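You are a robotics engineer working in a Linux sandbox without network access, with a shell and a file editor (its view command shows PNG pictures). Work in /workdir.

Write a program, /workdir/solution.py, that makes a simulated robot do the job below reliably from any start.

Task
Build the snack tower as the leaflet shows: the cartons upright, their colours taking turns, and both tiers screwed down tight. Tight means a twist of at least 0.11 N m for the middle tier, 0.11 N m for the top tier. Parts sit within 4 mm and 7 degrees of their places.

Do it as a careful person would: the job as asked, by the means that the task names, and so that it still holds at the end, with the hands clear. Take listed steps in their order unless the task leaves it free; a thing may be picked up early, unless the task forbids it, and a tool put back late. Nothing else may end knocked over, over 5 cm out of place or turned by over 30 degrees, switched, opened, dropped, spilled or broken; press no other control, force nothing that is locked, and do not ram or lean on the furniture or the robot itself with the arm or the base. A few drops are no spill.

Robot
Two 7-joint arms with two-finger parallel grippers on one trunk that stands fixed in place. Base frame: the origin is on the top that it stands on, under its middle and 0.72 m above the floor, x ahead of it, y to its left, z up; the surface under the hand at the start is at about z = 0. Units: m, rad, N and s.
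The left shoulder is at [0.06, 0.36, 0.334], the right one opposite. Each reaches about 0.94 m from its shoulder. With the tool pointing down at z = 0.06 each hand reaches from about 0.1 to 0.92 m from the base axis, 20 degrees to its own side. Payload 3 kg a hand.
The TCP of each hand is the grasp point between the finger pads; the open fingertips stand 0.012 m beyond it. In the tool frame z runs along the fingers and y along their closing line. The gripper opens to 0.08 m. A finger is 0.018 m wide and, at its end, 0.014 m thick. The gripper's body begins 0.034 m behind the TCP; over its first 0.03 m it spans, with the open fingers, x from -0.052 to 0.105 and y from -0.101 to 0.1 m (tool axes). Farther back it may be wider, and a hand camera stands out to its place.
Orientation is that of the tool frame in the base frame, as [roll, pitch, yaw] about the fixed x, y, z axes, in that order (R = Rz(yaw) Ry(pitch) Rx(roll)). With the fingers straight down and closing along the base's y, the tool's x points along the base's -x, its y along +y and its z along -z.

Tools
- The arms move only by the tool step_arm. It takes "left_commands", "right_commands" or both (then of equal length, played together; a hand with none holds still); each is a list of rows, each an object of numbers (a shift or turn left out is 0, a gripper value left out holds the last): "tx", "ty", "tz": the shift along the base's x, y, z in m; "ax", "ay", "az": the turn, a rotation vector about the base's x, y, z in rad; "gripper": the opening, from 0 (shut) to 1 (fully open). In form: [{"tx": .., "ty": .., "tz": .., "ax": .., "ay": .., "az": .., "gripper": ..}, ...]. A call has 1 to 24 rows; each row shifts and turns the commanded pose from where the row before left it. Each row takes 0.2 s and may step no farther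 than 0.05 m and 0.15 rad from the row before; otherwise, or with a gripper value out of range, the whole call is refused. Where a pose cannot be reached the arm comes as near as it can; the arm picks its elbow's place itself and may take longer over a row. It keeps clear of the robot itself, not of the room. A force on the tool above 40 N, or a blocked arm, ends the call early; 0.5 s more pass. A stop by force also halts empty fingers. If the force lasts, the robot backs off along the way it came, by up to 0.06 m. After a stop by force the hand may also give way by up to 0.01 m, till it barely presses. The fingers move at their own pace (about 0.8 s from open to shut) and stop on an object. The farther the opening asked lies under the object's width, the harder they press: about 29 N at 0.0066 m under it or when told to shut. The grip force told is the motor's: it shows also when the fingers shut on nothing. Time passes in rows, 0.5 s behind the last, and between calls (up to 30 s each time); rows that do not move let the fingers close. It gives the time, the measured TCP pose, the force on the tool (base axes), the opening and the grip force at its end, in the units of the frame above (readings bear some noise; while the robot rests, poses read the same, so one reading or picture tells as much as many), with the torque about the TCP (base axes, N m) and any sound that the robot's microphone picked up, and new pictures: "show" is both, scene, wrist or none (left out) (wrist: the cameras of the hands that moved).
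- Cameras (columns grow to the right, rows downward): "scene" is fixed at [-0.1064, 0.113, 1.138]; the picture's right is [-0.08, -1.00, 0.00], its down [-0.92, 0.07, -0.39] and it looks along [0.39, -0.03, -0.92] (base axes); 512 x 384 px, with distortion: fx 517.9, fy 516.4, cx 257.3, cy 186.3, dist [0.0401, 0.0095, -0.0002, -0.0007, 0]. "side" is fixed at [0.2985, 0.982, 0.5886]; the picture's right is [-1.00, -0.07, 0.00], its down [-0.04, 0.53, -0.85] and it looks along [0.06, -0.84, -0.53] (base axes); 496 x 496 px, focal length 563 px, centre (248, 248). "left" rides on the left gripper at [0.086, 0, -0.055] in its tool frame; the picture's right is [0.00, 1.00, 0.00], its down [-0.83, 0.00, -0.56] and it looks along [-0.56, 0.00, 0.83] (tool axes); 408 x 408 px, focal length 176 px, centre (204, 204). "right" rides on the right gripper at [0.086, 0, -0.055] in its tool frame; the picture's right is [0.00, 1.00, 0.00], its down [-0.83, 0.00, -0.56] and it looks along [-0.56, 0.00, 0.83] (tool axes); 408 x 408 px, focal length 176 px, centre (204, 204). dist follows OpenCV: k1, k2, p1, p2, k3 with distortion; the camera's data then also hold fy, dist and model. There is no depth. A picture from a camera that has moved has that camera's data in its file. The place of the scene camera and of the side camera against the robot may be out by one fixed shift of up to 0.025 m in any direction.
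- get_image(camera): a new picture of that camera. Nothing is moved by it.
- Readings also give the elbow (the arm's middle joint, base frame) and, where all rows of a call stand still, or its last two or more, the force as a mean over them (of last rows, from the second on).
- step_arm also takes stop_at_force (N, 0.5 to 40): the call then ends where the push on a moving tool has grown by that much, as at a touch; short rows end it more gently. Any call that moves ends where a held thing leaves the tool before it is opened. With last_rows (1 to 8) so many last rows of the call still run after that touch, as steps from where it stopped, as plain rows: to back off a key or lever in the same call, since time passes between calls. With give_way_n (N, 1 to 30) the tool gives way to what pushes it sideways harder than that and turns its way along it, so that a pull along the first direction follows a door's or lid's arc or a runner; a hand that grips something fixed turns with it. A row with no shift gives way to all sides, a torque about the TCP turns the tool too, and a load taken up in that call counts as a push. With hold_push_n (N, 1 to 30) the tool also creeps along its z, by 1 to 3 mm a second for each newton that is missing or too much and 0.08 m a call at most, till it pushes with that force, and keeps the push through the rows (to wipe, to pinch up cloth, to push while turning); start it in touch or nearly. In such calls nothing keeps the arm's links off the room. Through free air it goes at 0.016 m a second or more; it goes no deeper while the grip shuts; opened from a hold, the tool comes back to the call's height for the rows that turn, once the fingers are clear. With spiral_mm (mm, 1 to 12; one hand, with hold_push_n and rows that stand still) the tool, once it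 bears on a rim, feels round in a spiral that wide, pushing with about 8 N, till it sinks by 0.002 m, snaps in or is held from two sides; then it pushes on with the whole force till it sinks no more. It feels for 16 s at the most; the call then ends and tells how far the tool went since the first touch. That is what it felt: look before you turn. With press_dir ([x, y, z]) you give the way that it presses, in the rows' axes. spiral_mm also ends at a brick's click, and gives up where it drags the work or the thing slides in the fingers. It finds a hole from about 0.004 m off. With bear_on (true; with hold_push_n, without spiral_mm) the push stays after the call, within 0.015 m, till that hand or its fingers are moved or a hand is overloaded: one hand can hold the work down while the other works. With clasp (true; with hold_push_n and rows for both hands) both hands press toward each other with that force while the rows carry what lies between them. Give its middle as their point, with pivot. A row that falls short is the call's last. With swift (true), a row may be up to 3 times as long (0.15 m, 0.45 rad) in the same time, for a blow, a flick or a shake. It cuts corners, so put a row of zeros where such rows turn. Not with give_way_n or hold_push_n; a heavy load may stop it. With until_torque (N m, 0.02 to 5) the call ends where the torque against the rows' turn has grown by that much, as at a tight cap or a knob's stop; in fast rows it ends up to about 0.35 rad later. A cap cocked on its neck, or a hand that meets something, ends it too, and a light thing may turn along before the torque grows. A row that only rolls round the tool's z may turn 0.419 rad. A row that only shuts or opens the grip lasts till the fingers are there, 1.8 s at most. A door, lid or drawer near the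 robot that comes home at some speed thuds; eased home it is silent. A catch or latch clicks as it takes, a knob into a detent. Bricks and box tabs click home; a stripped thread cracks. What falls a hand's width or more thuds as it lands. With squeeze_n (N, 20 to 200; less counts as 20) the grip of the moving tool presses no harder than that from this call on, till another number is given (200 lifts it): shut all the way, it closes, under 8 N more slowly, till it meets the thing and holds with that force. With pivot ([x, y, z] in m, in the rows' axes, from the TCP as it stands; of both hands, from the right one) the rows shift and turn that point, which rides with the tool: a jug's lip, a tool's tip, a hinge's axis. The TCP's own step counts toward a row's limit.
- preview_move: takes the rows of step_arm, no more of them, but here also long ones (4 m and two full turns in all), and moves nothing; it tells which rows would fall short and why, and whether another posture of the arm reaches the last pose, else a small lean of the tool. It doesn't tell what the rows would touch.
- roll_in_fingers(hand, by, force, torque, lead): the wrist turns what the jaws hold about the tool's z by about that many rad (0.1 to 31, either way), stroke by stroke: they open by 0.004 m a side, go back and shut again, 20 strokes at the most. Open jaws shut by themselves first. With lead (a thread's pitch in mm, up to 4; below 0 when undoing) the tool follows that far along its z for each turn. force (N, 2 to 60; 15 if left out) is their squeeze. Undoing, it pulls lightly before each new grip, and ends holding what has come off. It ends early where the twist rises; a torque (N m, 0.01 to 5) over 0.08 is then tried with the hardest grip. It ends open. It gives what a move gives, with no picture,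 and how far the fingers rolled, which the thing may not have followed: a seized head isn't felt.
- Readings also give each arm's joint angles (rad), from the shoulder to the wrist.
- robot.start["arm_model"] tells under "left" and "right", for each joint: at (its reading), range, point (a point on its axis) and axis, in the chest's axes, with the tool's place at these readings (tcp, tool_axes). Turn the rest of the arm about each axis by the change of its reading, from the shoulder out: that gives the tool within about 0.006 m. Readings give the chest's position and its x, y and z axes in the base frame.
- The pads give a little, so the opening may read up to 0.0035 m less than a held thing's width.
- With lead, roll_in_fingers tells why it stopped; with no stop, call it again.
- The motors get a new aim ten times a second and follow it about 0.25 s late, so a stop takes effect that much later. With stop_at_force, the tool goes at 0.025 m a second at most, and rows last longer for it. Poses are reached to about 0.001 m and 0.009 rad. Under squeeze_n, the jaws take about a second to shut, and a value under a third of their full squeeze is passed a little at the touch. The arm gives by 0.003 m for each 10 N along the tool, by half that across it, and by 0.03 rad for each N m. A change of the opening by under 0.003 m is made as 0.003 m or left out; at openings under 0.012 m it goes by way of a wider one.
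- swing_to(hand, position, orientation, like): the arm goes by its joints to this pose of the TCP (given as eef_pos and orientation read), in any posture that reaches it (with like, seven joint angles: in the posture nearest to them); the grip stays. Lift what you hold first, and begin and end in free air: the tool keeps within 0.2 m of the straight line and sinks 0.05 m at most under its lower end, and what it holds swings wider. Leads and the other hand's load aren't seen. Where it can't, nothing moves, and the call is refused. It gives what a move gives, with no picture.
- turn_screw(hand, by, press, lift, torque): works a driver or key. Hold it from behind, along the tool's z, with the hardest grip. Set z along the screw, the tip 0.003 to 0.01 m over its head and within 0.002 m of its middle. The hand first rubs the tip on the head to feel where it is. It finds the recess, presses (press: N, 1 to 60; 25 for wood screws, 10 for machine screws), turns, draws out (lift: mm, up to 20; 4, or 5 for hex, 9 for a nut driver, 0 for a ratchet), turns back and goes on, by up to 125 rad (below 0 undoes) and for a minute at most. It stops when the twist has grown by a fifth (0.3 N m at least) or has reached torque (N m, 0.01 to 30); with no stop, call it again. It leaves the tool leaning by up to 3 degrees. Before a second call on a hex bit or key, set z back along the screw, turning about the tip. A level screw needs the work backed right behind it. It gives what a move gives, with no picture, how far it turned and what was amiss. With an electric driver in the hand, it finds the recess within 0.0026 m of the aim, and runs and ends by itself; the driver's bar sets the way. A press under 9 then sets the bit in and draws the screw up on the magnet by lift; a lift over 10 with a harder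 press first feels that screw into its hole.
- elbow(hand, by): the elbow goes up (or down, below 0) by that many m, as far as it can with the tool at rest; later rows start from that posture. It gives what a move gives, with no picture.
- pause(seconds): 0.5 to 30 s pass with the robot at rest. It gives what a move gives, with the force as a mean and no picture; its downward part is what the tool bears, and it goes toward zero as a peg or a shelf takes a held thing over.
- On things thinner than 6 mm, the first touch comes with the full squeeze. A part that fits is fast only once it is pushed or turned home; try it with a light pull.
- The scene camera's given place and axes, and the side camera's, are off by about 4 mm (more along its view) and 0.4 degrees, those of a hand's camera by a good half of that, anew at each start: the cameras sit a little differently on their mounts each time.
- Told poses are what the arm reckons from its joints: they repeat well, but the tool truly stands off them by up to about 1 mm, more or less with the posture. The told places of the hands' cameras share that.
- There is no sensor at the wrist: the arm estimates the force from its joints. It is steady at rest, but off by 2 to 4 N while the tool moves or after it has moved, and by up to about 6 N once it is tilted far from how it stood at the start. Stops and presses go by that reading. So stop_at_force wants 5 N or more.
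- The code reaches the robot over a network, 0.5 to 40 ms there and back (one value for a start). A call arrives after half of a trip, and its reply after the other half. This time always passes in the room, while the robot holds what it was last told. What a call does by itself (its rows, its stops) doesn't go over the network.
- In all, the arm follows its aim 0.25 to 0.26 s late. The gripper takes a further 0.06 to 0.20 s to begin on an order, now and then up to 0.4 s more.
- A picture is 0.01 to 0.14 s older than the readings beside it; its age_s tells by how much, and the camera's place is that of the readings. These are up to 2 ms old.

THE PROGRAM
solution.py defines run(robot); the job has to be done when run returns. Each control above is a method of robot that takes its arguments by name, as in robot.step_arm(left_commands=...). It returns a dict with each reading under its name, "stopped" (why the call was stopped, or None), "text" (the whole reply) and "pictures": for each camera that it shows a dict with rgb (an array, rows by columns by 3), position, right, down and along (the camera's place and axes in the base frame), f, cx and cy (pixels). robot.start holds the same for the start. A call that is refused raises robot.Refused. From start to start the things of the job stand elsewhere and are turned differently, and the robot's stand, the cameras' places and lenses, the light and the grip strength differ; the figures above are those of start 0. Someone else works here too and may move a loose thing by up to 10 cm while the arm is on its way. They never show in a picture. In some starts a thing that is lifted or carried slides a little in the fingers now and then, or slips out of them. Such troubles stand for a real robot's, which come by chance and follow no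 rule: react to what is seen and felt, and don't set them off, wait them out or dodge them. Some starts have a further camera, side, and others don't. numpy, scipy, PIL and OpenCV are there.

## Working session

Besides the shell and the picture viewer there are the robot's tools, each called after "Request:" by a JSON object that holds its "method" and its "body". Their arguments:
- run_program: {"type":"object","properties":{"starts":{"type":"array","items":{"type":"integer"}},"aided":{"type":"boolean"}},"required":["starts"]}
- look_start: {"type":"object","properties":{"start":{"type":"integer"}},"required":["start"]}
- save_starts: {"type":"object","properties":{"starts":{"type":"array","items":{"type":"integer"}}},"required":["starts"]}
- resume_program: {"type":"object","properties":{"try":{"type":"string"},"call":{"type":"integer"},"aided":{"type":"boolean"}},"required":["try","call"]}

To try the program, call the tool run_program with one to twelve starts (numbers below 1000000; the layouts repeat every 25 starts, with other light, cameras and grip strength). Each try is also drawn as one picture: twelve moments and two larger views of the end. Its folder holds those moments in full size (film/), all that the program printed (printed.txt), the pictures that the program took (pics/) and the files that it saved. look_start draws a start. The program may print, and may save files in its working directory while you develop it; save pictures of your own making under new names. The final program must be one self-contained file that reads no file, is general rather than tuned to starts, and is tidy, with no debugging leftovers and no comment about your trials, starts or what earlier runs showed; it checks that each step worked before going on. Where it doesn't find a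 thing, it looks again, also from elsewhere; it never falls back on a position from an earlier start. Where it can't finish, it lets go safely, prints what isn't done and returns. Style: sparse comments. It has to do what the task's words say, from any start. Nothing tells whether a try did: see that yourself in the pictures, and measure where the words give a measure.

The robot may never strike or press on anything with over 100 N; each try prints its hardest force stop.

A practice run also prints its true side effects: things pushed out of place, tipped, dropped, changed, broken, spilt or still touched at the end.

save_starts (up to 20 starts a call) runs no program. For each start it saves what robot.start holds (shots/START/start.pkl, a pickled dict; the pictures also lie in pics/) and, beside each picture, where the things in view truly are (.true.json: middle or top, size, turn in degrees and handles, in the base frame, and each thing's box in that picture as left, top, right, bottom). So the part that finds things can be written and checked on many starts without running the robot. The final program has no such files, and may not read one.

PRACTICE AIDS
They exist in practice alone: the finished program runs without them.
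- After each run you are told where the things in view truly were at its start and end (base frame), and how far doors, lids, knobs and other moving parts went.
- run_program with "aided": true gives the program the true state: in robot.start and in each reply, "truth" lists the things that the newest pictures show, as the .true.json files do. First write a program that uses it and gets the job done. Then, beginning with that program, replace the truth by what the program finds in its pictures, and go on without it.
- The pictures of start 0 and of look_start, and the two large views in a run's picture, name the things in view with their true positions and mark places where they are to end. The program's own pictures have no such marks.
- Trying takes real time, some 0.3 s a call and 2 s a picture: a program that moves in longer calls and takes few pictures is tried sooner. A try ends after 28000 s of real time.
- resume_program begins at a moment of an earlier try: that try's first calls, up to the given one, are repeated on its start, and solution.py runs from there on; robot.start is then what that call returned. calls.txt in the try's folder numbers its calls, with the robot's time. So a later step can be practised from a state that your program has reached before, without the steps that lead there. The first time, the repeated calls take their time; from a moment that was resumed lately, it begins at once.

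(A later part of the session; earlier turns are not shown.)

```bash
cd /workdir && ls && wc -l src/*.py && cat src/s8_robot.py src/s9_job.py
```

```text
Q.pkl
ba.py
ba33.pkl
ba33b.pkl
build.py
dev.py
e_loll.py
ed.py
explib.py
hooks.py
lg.sh
lol.py
ma.sh
ma0.txt
mkexp.py
mock.py
mon.txt
o1
o1.txt
o2
o2.txt
pics
probeR.pkl
runs
shots
sm.sh
solution.py
src
src_022
src_028
src_ctx5
start0
t.py
t1.py
t2.py
t3.py
t4.py
t5.py
th.py
tk.py
tka.sh
tl.py
tp.py
tpa.sh
tprev.py
util.py
v
why.py
worlds
   234 src/s1_geom.py
   141 src/s2_models.py
   166 src/s3_vision.py
   365 src/s4_find.py
   114 src/s5_arm.py
   350 src/s6_plan.py
   436 src/s7_scene.py
   103 src/s8_robot.py
   482 src/s9_job.py
  2391 total


# ---------------------------------------------------------------- driving the robot

class Setback(Exception):
    """A step went otherwise than planned; the job goes on from what is seen next."""


class Refusal(Setback):
    """A move could not be made."""


class Arms:
    def __init__(self, robot):
        self.robot, self.reading = robot, dict(robot.start)
        self.bias = {hand: np.zeros(6) for hand in HANDS}
        self.skew = {hand: np.eye(4) for hand in HANDS}

    def call(self, name, **arguments):
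        try:
            reply = getattr(self.robot, name)(**arguments)
        except self.robot.Refused as refusal:
            raise Refusal(f'{name} was refused: {refusal}') from None
        self.reading.update(reply)
        return reply.get('stopped')

    def play(self, hand, rows, **options):
        return self.call('step_arm', **{f'{hand}_commands': rows}, **options)

    def q(self, hand):
        return np.array(self.reading[f'{hand}_joint angles'])

    def width(self, hand):
        return self.reading[f'{hand}_width']

    def told(self, hand):
        roll, pitch, yaw = self.reading[f'{hand}_orientation']
        return at(*self.reading[f'{hand}_eef_pos']) @ rz(yaw) @ ry(pitch) @ rx(roll)

    def tool(self, hand):
        """The tool's pose as its camera's data have it."""
        return nudged(self.told(hand), self.bias[hand])

    def picture(self, hand):
        self.call('get_image', camera=hand)
        picture, other = self.reading['pictures'][hand], OTHER[hand]
        blockers = join(moved(grown(hand_solids(self.width(hand))[:6], 0.002), self.tool(hand)), *FOOT.values(),
                        arm_solids(other, self.q(other)[None], hand_solids(self.width(other)))[0])
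        view = View(picture, blockers, self.skew[hand])
        self.bias[hand] = offset(view.tool, self.told(hand))
        return picture, view

    def step(self, goals, shift, spin=0.1, **options):
        """Straight moves of one hand or both in rows of at most that size; tells why they stopped, if they did."""
        ways = {hand: offset(goal, self.tool(hand)) for hand, goal in goals.items()}
        count = max(int(max(norm(way[:3]) / shift, norm(way[3:]) / spin)) + 1 for way in ways.values())
        for left in range(count, 0, -24):
            rows = {f'{hand}_commands': [row(way / count)] * min(left, 24) for hand, way in ways.items()}
            if stopped := self.call('step_arm', **rows, **options):
                return stopped
        return None

    def feel(self, hand, start, goal, force=6.0):
        """Gets onto the line between two poses and creeps along it till its end or a touch; gives the way left."""
        way, direction = offset(goal, self.tool(hand)), unit(pos(goal - start))
        along = np.r_[direction * (way[:3] @ direction), 0, 0, 0]
        count = int(np.clip(norm(along) / 0.0028 + 1, 1, 22))
        rows = [row((way - along) / 2)] * 2 + [row(along / count)] * count
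        self.play(hand, rows, stop_at_force=force)
        return pos(goal - self.tool(hand)) @ direction

    def grip(self, hand, width, squeeze=20):
        if width == 0 or abs(width - self.width(hand)) > 0.001:
            self.play(hand, [{'gripper': float(np.clip(width / 0.08, 0, 1))}], squeeze_n=squeeze)

    def swing(self, hand, q, start=None):
        """Goes to a posture by the joints, in pieces that stay near a straight line and that the robot accepts."""
        start = self.q(hand) if start is None else start
        path = pos(tool_at(hand, np.linspace(start, q, 13)))
        bulge, sag = norm(path - np.linspace(path[0], path[-1], 13)).max(), path[::12, 2].min() - path[:, 2].min()
        if bulge < 0.15 and sag < 0.035:
            with contextlib.suppress(Refusal):
                return self.swing_at_once(hand, q)
        if np.abs(q - start).max() < 0.25:
            return self.arrive(hand, tool_at(hand, q), self.step({hand: tool_at(hand, q)}, 0.012))
        self.swing(hand, (start + q) / 2, start)
        return self.swing(hand, q, (start + q) / 2)

    def swing_at_once(self, hand, q):
        T = nudged(tool_at(hand, q), -self.bias[hand])
        angles = np.array([np.arctan2(T[2, 1], T[2, 2]), -np.arcsin(np.clip(T[2, 0], -1, 1)), heading(T)])
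        stopped = self.call('swing_to', hand=hand, position=pos(T).tolist(), orientation=angles.tolist(), like=q.tolist())
        self.arrive(hand, tool_at(hand, q), stopped)

    def arrive(self, hand, T, stopped):
        if stopped:
            raise Setback(stopped)
        if norm(pos(T - self.tool(hand))) > 0.01:
            raise Refusal('a swing fell short')


def row(step):
    return dict(zip(('tx', 'ty', 'tz', 'ax', 'ay', 'az'), map(float, step)))


# ---------------------------------------------------------------- the job

# Places over the table (x, y, z, yaw and tilt in degrees) from which both hands take their first look.
SURVEY = {'left': [(0.36, 0.52, 0.25, -25, 15), (0.48, 0.45, 0.27, -100, 15), (0.46, 0.27, 0.27, -170, 8),
                   (0.38, 0.33, 0.25, -85, 25), (0.32, 0.17, 0.25, 0, 17), (0.45, 0.10, 0.27, 70, 17)],
          'right': [(0.33, -0.02, 0.25, 20, 15), (0.46, -0.10, 0.27, 95, 15), (0.45, -0.22, 0.27, 165, 5),
                    (0.42, -0.28, 0.27, 90, 0), (0.39, -0.30, 0.25, 5, 17), (0.36, -0.31, 0.23, -60, 25)]}
# How freely things other than cartons turn about the tool's axes between the pads.
SWAY = {'hoop': (0.05, 0.08, 0.03), 'middle': (0.02, 0.1, 0.2), 'top': (0.02, 0.1, 0.2)}
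# The hoop's way over the cartons, far side first: its middle's shift from the hand, its rise and its dip.
HOOKING = ((0.016, 0.03, 12), (0.016, 0, 12), (0.004, 0, 12), (0, 0, 5), (0, -0.006, 3))
THREAD_TURN, TWIST = 6 * np.pi, 0.3
SLIPPED = 'left the tool'
MOST_MOVES = 260
NAMES = {**{kind: f'{kind} carton' for kind in CARTONS}, **{kind: f'{kind} tier (screwed tight)' for kind in TIERS}}


class Job:
    def __init__(self, robot):
        self.arms, self.scene = Arms(robot), Scene()
        self.hand, self.aim = 'left', None
        self.held = self.hold = self.settled_hold = self.grasp = None
        self.misses = 0

    # Moving

    def carried(self, hand):
        load = moved(self.held.shape.solids, self.hold) if self.held and hand == self.hand else join()
        return join(hand_at(np.eye(4), self.arms.width(hand)), load)

    def route(self, hand, q):
        space = Space(hand, self.scene.obstacles(self.held), self.arms.q(OTHER[hand]))
        if space.room(self.arms.q(hand)[None], self.carried(hand))[0] < 0.002:
            self.back_off(space)
        way = space.route(self.arms.q(hand), q, self.carried(hand))
        if way is None:
            raise Refusal('no free way')
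        try:
            for via in way:
                self.arms.swing(hand, via)
        except Refusal:
            self.back_off(space)
            raise

    def back_off(self, space):
        """Moves a hand a little way up, to the side on which there is most room."""
        def room(T):
            return space.room(eased(hand, self.arms.q(hand), T)[None], self.carried(hand), 0.08)[0]

        hand, shifts = space.hand, 0.04 * UP + 0.03 * np.vstack([0 * UP, around(6)[:, :3, 0]])
        self.arms.step({hand: max(at(*shifts.T) @ self.arms.tool(hand), key=room)}, 0.01)

    def park(self, hand):
        q = self.arms.q(hand)
        if np.abs(q - PARKED)[:6].max() > 0.15:
            self.route(hand, np.r_[PARKED[:6], np.clip(q[6], -1.8, 0.3)])

    def travel(self, hand, q):
        self.park(OTHER[hand])
        self.hand = hand
        self.route(hand, q)

    def travel_to_any(self, options):
        for hand, q in itertools.islice(options, 4):
            with contextlib.suppress(Refusal):
                self.travel(hand, q)
                break

    def swing_near(self, visit, T):
        path = follow(self.hand, visit.q, T)
        self.arms.swing(self.hand, eased(self.hand, visit.q, T) if path is None else path[-1])

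    def let_go(self, visit):
        self.arms.grip(self.hand, visit.opening)
        self.held = None
        self.arms.step({self.hand: self.arms.tool(self.hand) @ visit.back}, 0.012)
        self.arms.swing(self.hand, np.r_[visit.empty_hover[:6], visit.empty_hover[6] + self.arms.q(self.hand)[6] - visit.q[6]]
                        if visit.kind in TIERS else visit.empty_hover)

    # Looking

    def survey(self):
        shots = {hand: [] for hand in HANDS}
        for places in zip(*SURVEY.values()):
            goals = [at(x, y, z) @ rz(yaw * DEG) @ ry(tilt * DEG) @ DOWN for x, y, z, yaw, tilt in places]
            self.arms.step(dict(zip(SURVEY, goals)), 0.08, 0.25, swift=True)
            for hand in HANDS:
                shots[hand].append(self.arms.picture(hand))
        views = {hand: [view for _, view in shots[hand]] for hand in HANDS}
        every = views['left'] + views['right']
        for hand in HANDS:
            self.calibrate(hand, camera_skew([picture for picture, _ in shots[hand]], self.arms.width(hand)), views[hand])
        self.scene.find_missing(every)
        small = [thing for thing in self.scene.things if thing.shape.radius < 0.15]
        for hand in HANDS * 2:
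            self.calibrate(hand, inv(MOUNT) @ camera_twist(small, views[hand]) @ MOUNT @ self.arms.skew[hand], views[hand])
        for thing in small:
            if not thing.seated:
                self.scene.refine(thing)
        self.scene.things = [thing for thing in self.scene.things if thing.quality > 0.55 or thing not in small]
        self.scene.find_missing(every)
        with contextlib.suppress(Setback):
            self.park('right')
            self.search(every, 4)

    def calibrate(self, hand, skew, views):
        self.arms.skew[hand] = skew
        for view in views:
            view.T = view.tool @ MOUNT @ skew

    def look(self, target=None, hand=None):
        """Takes a picture, checks the scene against it and measures the held thing and a target."""
        view = self.arms.picture(hand or self.hand)[1]
        if self.held:
            self.held.T = self.arms.tool(self.hand) @ self.hold
            if self.held.kind != 'lollipop':
                self.measure_hold(view)
                view.blockers = join(view.blockers, grown(self.held.solids, 0.002))
        if target:
            self.scene.refine(target, view)
        self.scene.check(view, self.held, target)
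        return view

    def look_at(self, points, weights, views):
        hands = [self.hand] if self.held else [self.hand, OTHER[self.hand]]
        carried = {hand: self.carried(hand) for hand in hands}
        self.travel_to_any(outlooks(self.scene.obstacles(self.held), carried, points, weights, views))
        return self.look()

    def search(self, views, most):
        """Looks from ever other places, first where things were last, till none is missing."""
        scene = self.scene
        table = np.stack(mesh(np.arange(0.12, 0.66, 0.06), scene.left_edge() - np.arange(0.03, TABLE_WIDTH, 0.06), [0.02]), 1)
        for _ in range(most):
            if not scene.missing():
                break
            lost = np.array([pos(raised(thing.T, 0.01)) for thing in scene.things if thing.doubted]).reshape(-1, 3)
            near = np.exp(-0.5 * (norm((table[:, None] - lost)[..., :2]) / 0.08) ** 2).sum(1)
            views = views + [self.look_at(np.vstack([table, lost]), np.r_[near + 0.01, np.full(len(lost), 5)], views)]
            if len(views) >= 3:
                scene.find_missing(views, self.held)
            if len(lost) and not scene.in_doubt():
                break
        scene.things = [thing for thing in scene.things if not thing.doubted or thing.seated or thing.kind not in STEP_OF]
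        for thing in scene.things:
            thing.doubted = False

    def measure_hold(self, view):
        """Finds how the thing sits in the fingers: as it did, unless the picture clearly shows it slid."""
        def fit(shape, T, shift, spin):
            to_base = np.kron(np.eye(2), axes(view.tool))
            weight = to_base @ spread_of((shift, 0.0005, shift), np.minimum(spin, sway)) @ to_base.T
            return fit_pose(shape, T, [view], others, (6, 4, 2.5, 1.5)[2 * (shift < 0.001):], T, weight) + (shape,)

        def best(fits):
            return max(fits, key=lambda found: found[1])

        thing, others, before = self.held, self.scene.solids(self.held), view.tool @ self.settled_hold
        sway = SWAY.get(thing.kind, (0.01, 0.1, 0.015))
        shapes = [thing.shape]
        if thing.kind == 'hoop':
            shapes = [squashed(thing.shape, inv(self.settled_hold), share) for share in np.linspace(0.68, 1, 21)]
        T, quality, shape = best(fit(shape, before, 0.0007, 0.02) for shape in shapes)
        guesses = [T, view.tool @ self.hold]
        if quality < 0.55:
            x, z, pitch = mesh([-0.006, 0, 0.006], [-0.006, 0, 0.006, 0.012], np.arange(-36, 37, 9) * DEG)
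            guesses += list(view.tool @ at(x, 0, z) @ ry(pitch) @ self.settled_hold)
        slid = best(fit(shape, guess, 0.003, 0.2) for guess in guesses)
        if slid[1] > max(quality + 0.1, 0.4):
            T, quality = slid[:2]
            self.settled_hold = inv(view.tool) @ T
        thing.T, thing.quality = T if quality > 0.25 else before, quality
        self.hold = inv(view.tool) @ thing.T
        if thing.kind == 'hoop' and quality < 0.35:
            self.lose_held()
            raise Setback('the hoop is not in the hand')

    def lose_held(self):
        thing, self.held = self.held, None
        thing.T = placed(thing.T, pos(self.arms.tool(self.hand) @ self.hold) * (1, 1, 0) + 0.02 * UP)
        thing.doubted, thing.views, thing.right_way_up = True, [], 0.0

    # Handling

    def approach(self, thing, visit):
        """Brings the open fingers round a thing, looking twice on the way; gives the pose aimed at."""
        planned, self.aim = thing.T, (visit.hand, visit.tool)

        def aim():
            self.look(thing)
            if self.scene.in_doubt() or differ(thing.T, planned, 0.005, 0.12):
                raise Setback('things are not where they were')
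            spin = rz(offset(thing.T, planned)[5] * (thing.kind in CARTONS or thing.kind == 'lollipop'))
            T = at(*pos(thing.T)) @ spin @ at(*-pos(planned)) @ visit.tool
            if clearance(hand_at(T[None], [visit.opening]), self.scene.obstacles(thing))[0] < 0:
                raise Setback('no room for the fingers')
            return T

        self.travel(visit.hand, visit.empty_hover)
        self.arms.grip(self.hand, visit.opening)
        self.swing_near(visit, aim() @ visit.back)
        T = aim()
        for _ in range(2):
            if self.arms.feel(self.hand, T @ visit.back, T) < 0.003:
                return T
        self.let_go(visit)
        thing.doubted = True
        raise Setback('the fingers met something')

    def close_on(self, thing, visit):
        gap = HOOP_GAP * (thing.kind == 'hoop')
        self.arms.grip(self.hand, gap, squeeze=200 if gap else 20)
        width = max(visit.grasp['width'], gap)
        if not max(width - 0.005, 0.001) < self.arms.width(self.hand) < width + 0.003 + visit.grasp['spare']:
            thing.doubted, thing.seated = True, False
            self.let_go(visit)
            raise Setback('the grasp missed')

    def pick(self, move):
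        thing, visit, grasp = move.thing, move.start, move.start.grasp.copy()
        grasp['T'], thing.seated = inv(thing.T) @ visit.tool, False
        T = self.approach(thing, visit)
        self.close_on(thing, visit)
        tool = self.arms.tool(self.hand)
        self.held, self.grasp, self.misses = thing, grasp, 0
        self.hold = self.settled_hold = at(*pos(inv(tool) @ T) * (1, 0, 1)) @ inv(grasp['T'])
        if thing.kind == 'hoop':
            tool = dipped(raised(tool, 0.001), tool, thing.T, -CANT)
            self.arms.step({self.hand: tool}, 0.01, 0.03)
        if stopped := self.arms.step({self.hand: raised(tool, visit.lift)}, 0.01):
            raise Setback(stopped)
        self.arms.swing(self.hand, visit.laden_hover)
        self.look()

    def plan_put(self, seat=True):
        grasps = np.array([self.grasp, self.grasp])
        grasps['T'][0], grasps['cost'] = inv(self.hold), (0, 1)
        source = InHand(self.hand, grasps[:2 - differ(self.hold @ self.grasp['T'], np.eye(4), 0.003, 0.1)])
        return seat and self.scene.to_seat(self.held, source, 7) or self.scene.aside(self.held, source)

    def put(self, move):
        thing, visit, step = move.thing, move.end, STEP_OF[move.thing.kind]
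        carrier = self.scene.carrier(thing.kind) if move.purpose == 'seat' else None
        planned, self.aim = carrier and carrier.T, (visit.hand, visit.tool)
        trial = rz(2.4 * self.misses)[:3, 0] * 0.0005 * max(self.misses - 1, 0)

        def aim():
            self.look(carrier)
            goal = carrier.T @ inv(planned) @ visit.T if carrier else visit.T
            if thing.kind not in CARTONS:
                goal = goal @ rz(heading(inv(goal) @ visit.tool @ self.hold))
            if self.scene.in_doubt() or differ(goal @ inv(self.hold), visit.tool, 0.007, 0.17):
                raise Setback('things are not where they were')
            return at(*trial) @ raised(goal, 0.0007) @ inv(self.hold)

        self.travel(self.hand, visit.laden_hover)
        self.swing_near(visit, raised(aim(), visit.lift))
        entry = (step.entry - step.release if carrier else 0) + 0.005
        T = aim()
        if carrier and thing.kind == 'hoop':
            self.hook(T @ self.hold)
        elif not self.arms.step({self.hand: raised(T, entry)}, 0.006):
            self.arms.feel(self.hand, raised(T, entry), T)
        self.look()
        if thing.T[2, 3] - visit.T[2, 3] > 0.0045 or lean(inv(visit.T) @ thing.T) > 0.17:
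            self.misses += 1
            if carrier or self.misses < 10:
                self.arms.step({self.hand: raised(T, visit.lift)}, 0.01)
                raise Setback('it did not go in')
        if carrier and thing.kind in TIERS:
            self.held, thing.seated = None, True
            return self.screw(thing, visit)
        thing.T = raised(placed(thing.T, pos(T @ self.hold)), visit.T[2, 3] - (T @ self.hold)[2, 3] - (step.release if carrier else 0))
        thing.views, thing.times_set_aside = [], thing.times_set_aside + (not carrier)
        thing.T = level(thing.T) if carrier else thing.T
        self.let_go(visit)
        return self.confirm_seat(thing, self.hand) if carrier else self.look(thing)

    def watch(self, visit, hole):
        """Holds a lollipop well above a hole and measures with the other hand's camera how it hangs there."""
        arms, hand, watcher = self.arms, self.hand, OTHER[self.hand]
        high = eased(hand, visit.q, raised(visit.tool, hole[2] + STICK + 0.074 - visit.T[2, 3]))
        shown = raised(tool_at(hand, high), -0.012)
        arm = arm_solids(hand, np.array([visit.q, high, visit.laden_hover]), hand_at(np.eye(4), visit.opening))
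        marks = np.vstack([hole + 0.002 * UP, apply(shown @ self.hold, np.outer([-STICK, -0.035, -HEAD], UP))])
        posts = watch_postures(watcher, self.scene.obstacles(self.held), arm, marks)
        if not posts:
            raise Refusal('no place to watch from')
        self.travel(hand, visit.laden_hover)
        arms.grip(watcher, 0.08)
        views, backgrounds, lowered = [], [], False
        for post in posts:
            self.route(watcher, post)
            for first in (True, False):
                arms.call('pause', seconds=0.5)
                (views if lowered else backgrounds).append(self.look(hand=watcher))
                if self.scene.in_doubt():
                    raise Setback('things are not where they were')
                if lowered:
                    if not centre_on_hole(views[-1], hole):
                        self.scene.carrier('lollipop').doubted = True
                        raise Setback('the hole is not to be seen')
                    views[-1].T = shown @ inv(arms.tool(hand)) @ views[-1].T
                if first:
                    arms.swing(hand, visit.laden_hover if lowered else high)
                    if lowered := not lowered:
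                        arms.step({hand: shown}, 0.006)
        found = fit_held_lollipop(shown @ self.hold, views, backgrounds)
        if found.quality < 0.8:
            raise Setback('the stick is not to be seen')
        self.hold = inv(shown) @ found.T

    def plant(self, move):
        arms, hand = self.arms, self.hand
        lollipop, visit, depth = move.thing, move.end, HOLE_DEPTH - STEP_OF['lollipop'].release
        self.aim, self.misses = (hand, visit.tool), self.misses + 1
        self.watch(visit, pos(raised(visit.T, depth - STICK)))
        T = visit.T @ rz(heading(inv(visit.T) @ visit.tool @ self.hold)) @ inv(self.hold)
        if differ(T, visit.tool, 0.007, 0.2):
            raise Setback('it hangs otherwise than thought')
        self.swing_near(visit, raised(T, visit.lift))
        for height in (0.008, 0.005, 0.003):
            arms.step({hand: raised(T, depth + height)}, 0.005, 0.05)
        if arms.feel(hand, raised(T, depth), T) > 0.005:
            arms.step({hand: raised(T, visit.lift)}, 0.008)
            raise Setback('the stick did not go in')
        lollipop.T, lollipop.views = raised(T @ self.hold, depth - HOLE_DEPTH), []
        self.let_go(visit)
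        self.confirm_seat(lollipop, OTHER[hand])

    def confirm_seat(self, thing, hand):
        """Looks at a thing that was let go over its seat; the hoop, and what isn't seen there, is sought afresh."""
        if thing.kind != 'hoop':
            self.look(thing, hand)
            if not thing.doubted:
                self.scene.try_seat(thing)
        if not thing.seated:
            thing.doubted, thing.views = True, []

    def hook(self, goal):
        far = unit(pos(goal - goal @ inv(self.hold)) * (1, 1, 0))
        for shift, rise, dip in HOOKING:
            T = at(*shift * far + rise * UP) @ dipped(goal, goal @ inv(self.hold), goal, dip * DEG) @ inv(self.hold)
            stopped = self.arms.step({self.hand: T}, 0.005, 0.05, stop_at_force=8)
            if stopped and SLIPPED not in stopped:
                break

    def screw(self, tier, visit):
        """Turns a gripped tier down in strokes till it resists with the full twist."""
        arms, hand, sense = self.arms, self.hand, SENSE[self.hand][6]
        first, last = np.sort(np.array([LOWEST[6], HIGHEST[6]]) * sense) + (0.3, -0.3)
        down, holds = pos(self.scene.carrier(tier.kind).T @ STEP_OF[tier.kind].seats[0] @ visit.grasp['T']), 0
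        for _ in range(14):
            if last - arms.q(hand)[6] * sense < 0.5:
                tool, back = arms.tool(hand), (arms.q(hand)[6] * sense - first) // (np.pi / 6) * np.pi / 6
                arms.grip(hand, visit.grasp['width'] + 0.014)
                arms.play(hand, [{'az': back / 13}] * 13)
                arms.step({hand: at(*down[:2], tool[2, 3]) @ rz(heading(tool @ DOWN) + back) @ DOWN}, 0.01)
                self.close_on(tier, visit)
            before, brisk = arms.q(hand)[6] * sense, tier.turned < THREAD_TURN - 2.5
            arc = min(last - before, THREAD_TURN - 2 - tier.turned if brisk else 2.4)
            count = int(arc / (0.4 if brisk else 0.11)) + 1
            stopped = arms.play(hand, [{'az': -arc / count}] * count, hold_push_n=4, until_torque=TWIST)
            tier.turned += arms.q(hand)[6] * sense - before
            holds = holds + 1 if 'torque' in str(stopped) else 0
            if holds == 2:
                tier.tight = tier.turned > THREAD_TURN - 4 or arms.tool(hand)[2, 3] < down[2] + 0.0015
                if tier.tight:
                    break
                # Resistance before the thread's end: ease the tier back so that it rights itself.
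                arms.play(hand, [{'az': 0.1}] * 3)
                holds = 0
        self.let_go(visit)
        self.scene.settle_tier(tier, arms.picture(hand)[1])

    def tighten(self, move):
        self.approach(move.thing, move.start)
        self.close_on(move.thing, move.start)
        self.screw(move.thing, move.start)

    def push(self, move):
        T = self.approach(move.thing, move.start)
        way = pos(move.end.T - move.start.T)
        left = self.arms.feel(self.hand, T, at(*way + 0.004 * unit(way)) @ T, 10)
        move.thing.T, move.thing.doubted = at(*way - left * unit(way)) @ move.thing.T, True
        self.arms.step({self.hand: at(*-0.004 * unit(way)) @ self.arms.tool(self.hand)}, 0.01)
        self.let_go(move.end if left < norm(way) / 2 else move.start)

    def roll(self, move):
        T, way = self.approach(move.thing, move.start), pos(move.end.T - move.start.T)
        self.arms.feel(self.hand, T, raised(T, -0.006))
        self.arms.play(self.hand, [{'tz': -0.0015}] + [row(way / 12)] * 12, stop_at_force=20)
        move.thing.T, move.thing.doubted = at(*way / 2) @ move.thing.T, True
        self.arms.step({self.hand: raised(self.arms.tool(self.hand), 0.006)}, 0.003)
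        self.let_go(move.end)

    def rake(self, move):
        arms, hand, visit = self.arms, move.end.hand, move.end
        self.pick(move)
        self.travel(hand, visit.laden_hover)
        self.look()
        if self.scene.in_doubt():
            raise Setback('things are not where they were')
        T, stroke = visit.T @ inv(self.hold), at(*move.stroke)
        self.swing_near(visit, raised(T, visit.lift))
        arms.feel(hand, raised(T, visit.lift), T)
        arms.feel(hand, T, stroke @ T)
        arms.step({hand: raised(arms.tool(hand), visit.lift)}, 0.01)
        for thing in self.scene.loose():
            thing.doubted = thing is not self.held and norm(pos(thing.T - visit.T)) < 0.15

    def set_down(self):
        """Lowers the held thing, however it hangs, till it touches, if possible at a free spot, and lets go."""
        arms, hand = self.arms, self.hand
        options = [(min(cost, 9) + awkwardness(q), q) for spot, cost in zip(*self.scene.free_spots(self.held))
                   for T in at(*spot + 0.2 * UP) @ around(8) @ DOWN @ at(*-pos(self.hold)[:2]) for q in postures(hand, T)[:1]]
        self.travel_to_any((hand, q) for _, q in sorted(options, key=lambda option: option[0]))
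        tool = arms.tool(hand)
        arms.feel(hand, tool, raised(tool, 0.025 - tool[2, 3]))
        arms.grip(hand, arms.width(hand) + 0.015)
        self.lose_held()
        arms.step({hand: tool}, 0.02)

    def advance(self):
        """Does the next piece of work; tells whether there was any that could be done."""
        scene = self.scene
        if scene.in_doubt():
            self.search([], 9)
            return True
        if self.held:
            move = self.plan_put(seat=self.misses < 7)
            if not move:
                self.set_down()
            elif (move.purpose, move.thing.kind) == ('seat', 'lollipop'):
                self.plant(move)
            else:
                self.put(move)
            return True
        if not (scene.due() and scene.of('base')):
            self.search([], 14)
        move = scene.due() and scene.of('base') and scene.next_move()
        if move:
            {'push': self.push, 'roll': self.roll, 'rake': self.rake, 'tighten': self.tighten}.get(move.purpose, self.pick)(move)
            # Should the same have to be done again, it is better done otherwise.
            scene.mishaps += [self.aim] * (move.purpose != 'seat')
        return bool(move)

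    def build(self):
        scene, stalls = self.scene, 0
        self.survey()
        for _ in range(MOST_MOVES):
            if stalls > 3 or not (scene.step() or scene.in_doubt()):
                break
            try:
                if not self.advance():
                    stalls += 1
                    scene.start_afresh()
            except Setback as setback:
                scene.mishaps += [self.aim] if self.aim else []
                if self.held and (SLIPPED in str(setback) or self.arms.width(self.hand) < 0.5 * self.grasp['width']):
                    self.lose_held()

    def finish(self):
        with contextlib.suppress(Setback):
            if self.held:
                self.set_down()
        for hand in (self.hand, OTHER[self.hand]):
            with contextlib.suppress(Setback):
                self.park(hand)
        left = [f'{self.scene.undone(kind)} x {NAMES.get(kind, kind)}' for kind in STEP_OF if self.scene.undone(kind)]
        print('Not done: ' + ', '.join(left) if left else 'The snack tower is built.')


def run(robot):
    job = Job(robot)
    try:
        job.build()
    except Exception as error:
        print(f'The work had to stop: {error!r}')
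    job.finish()
```

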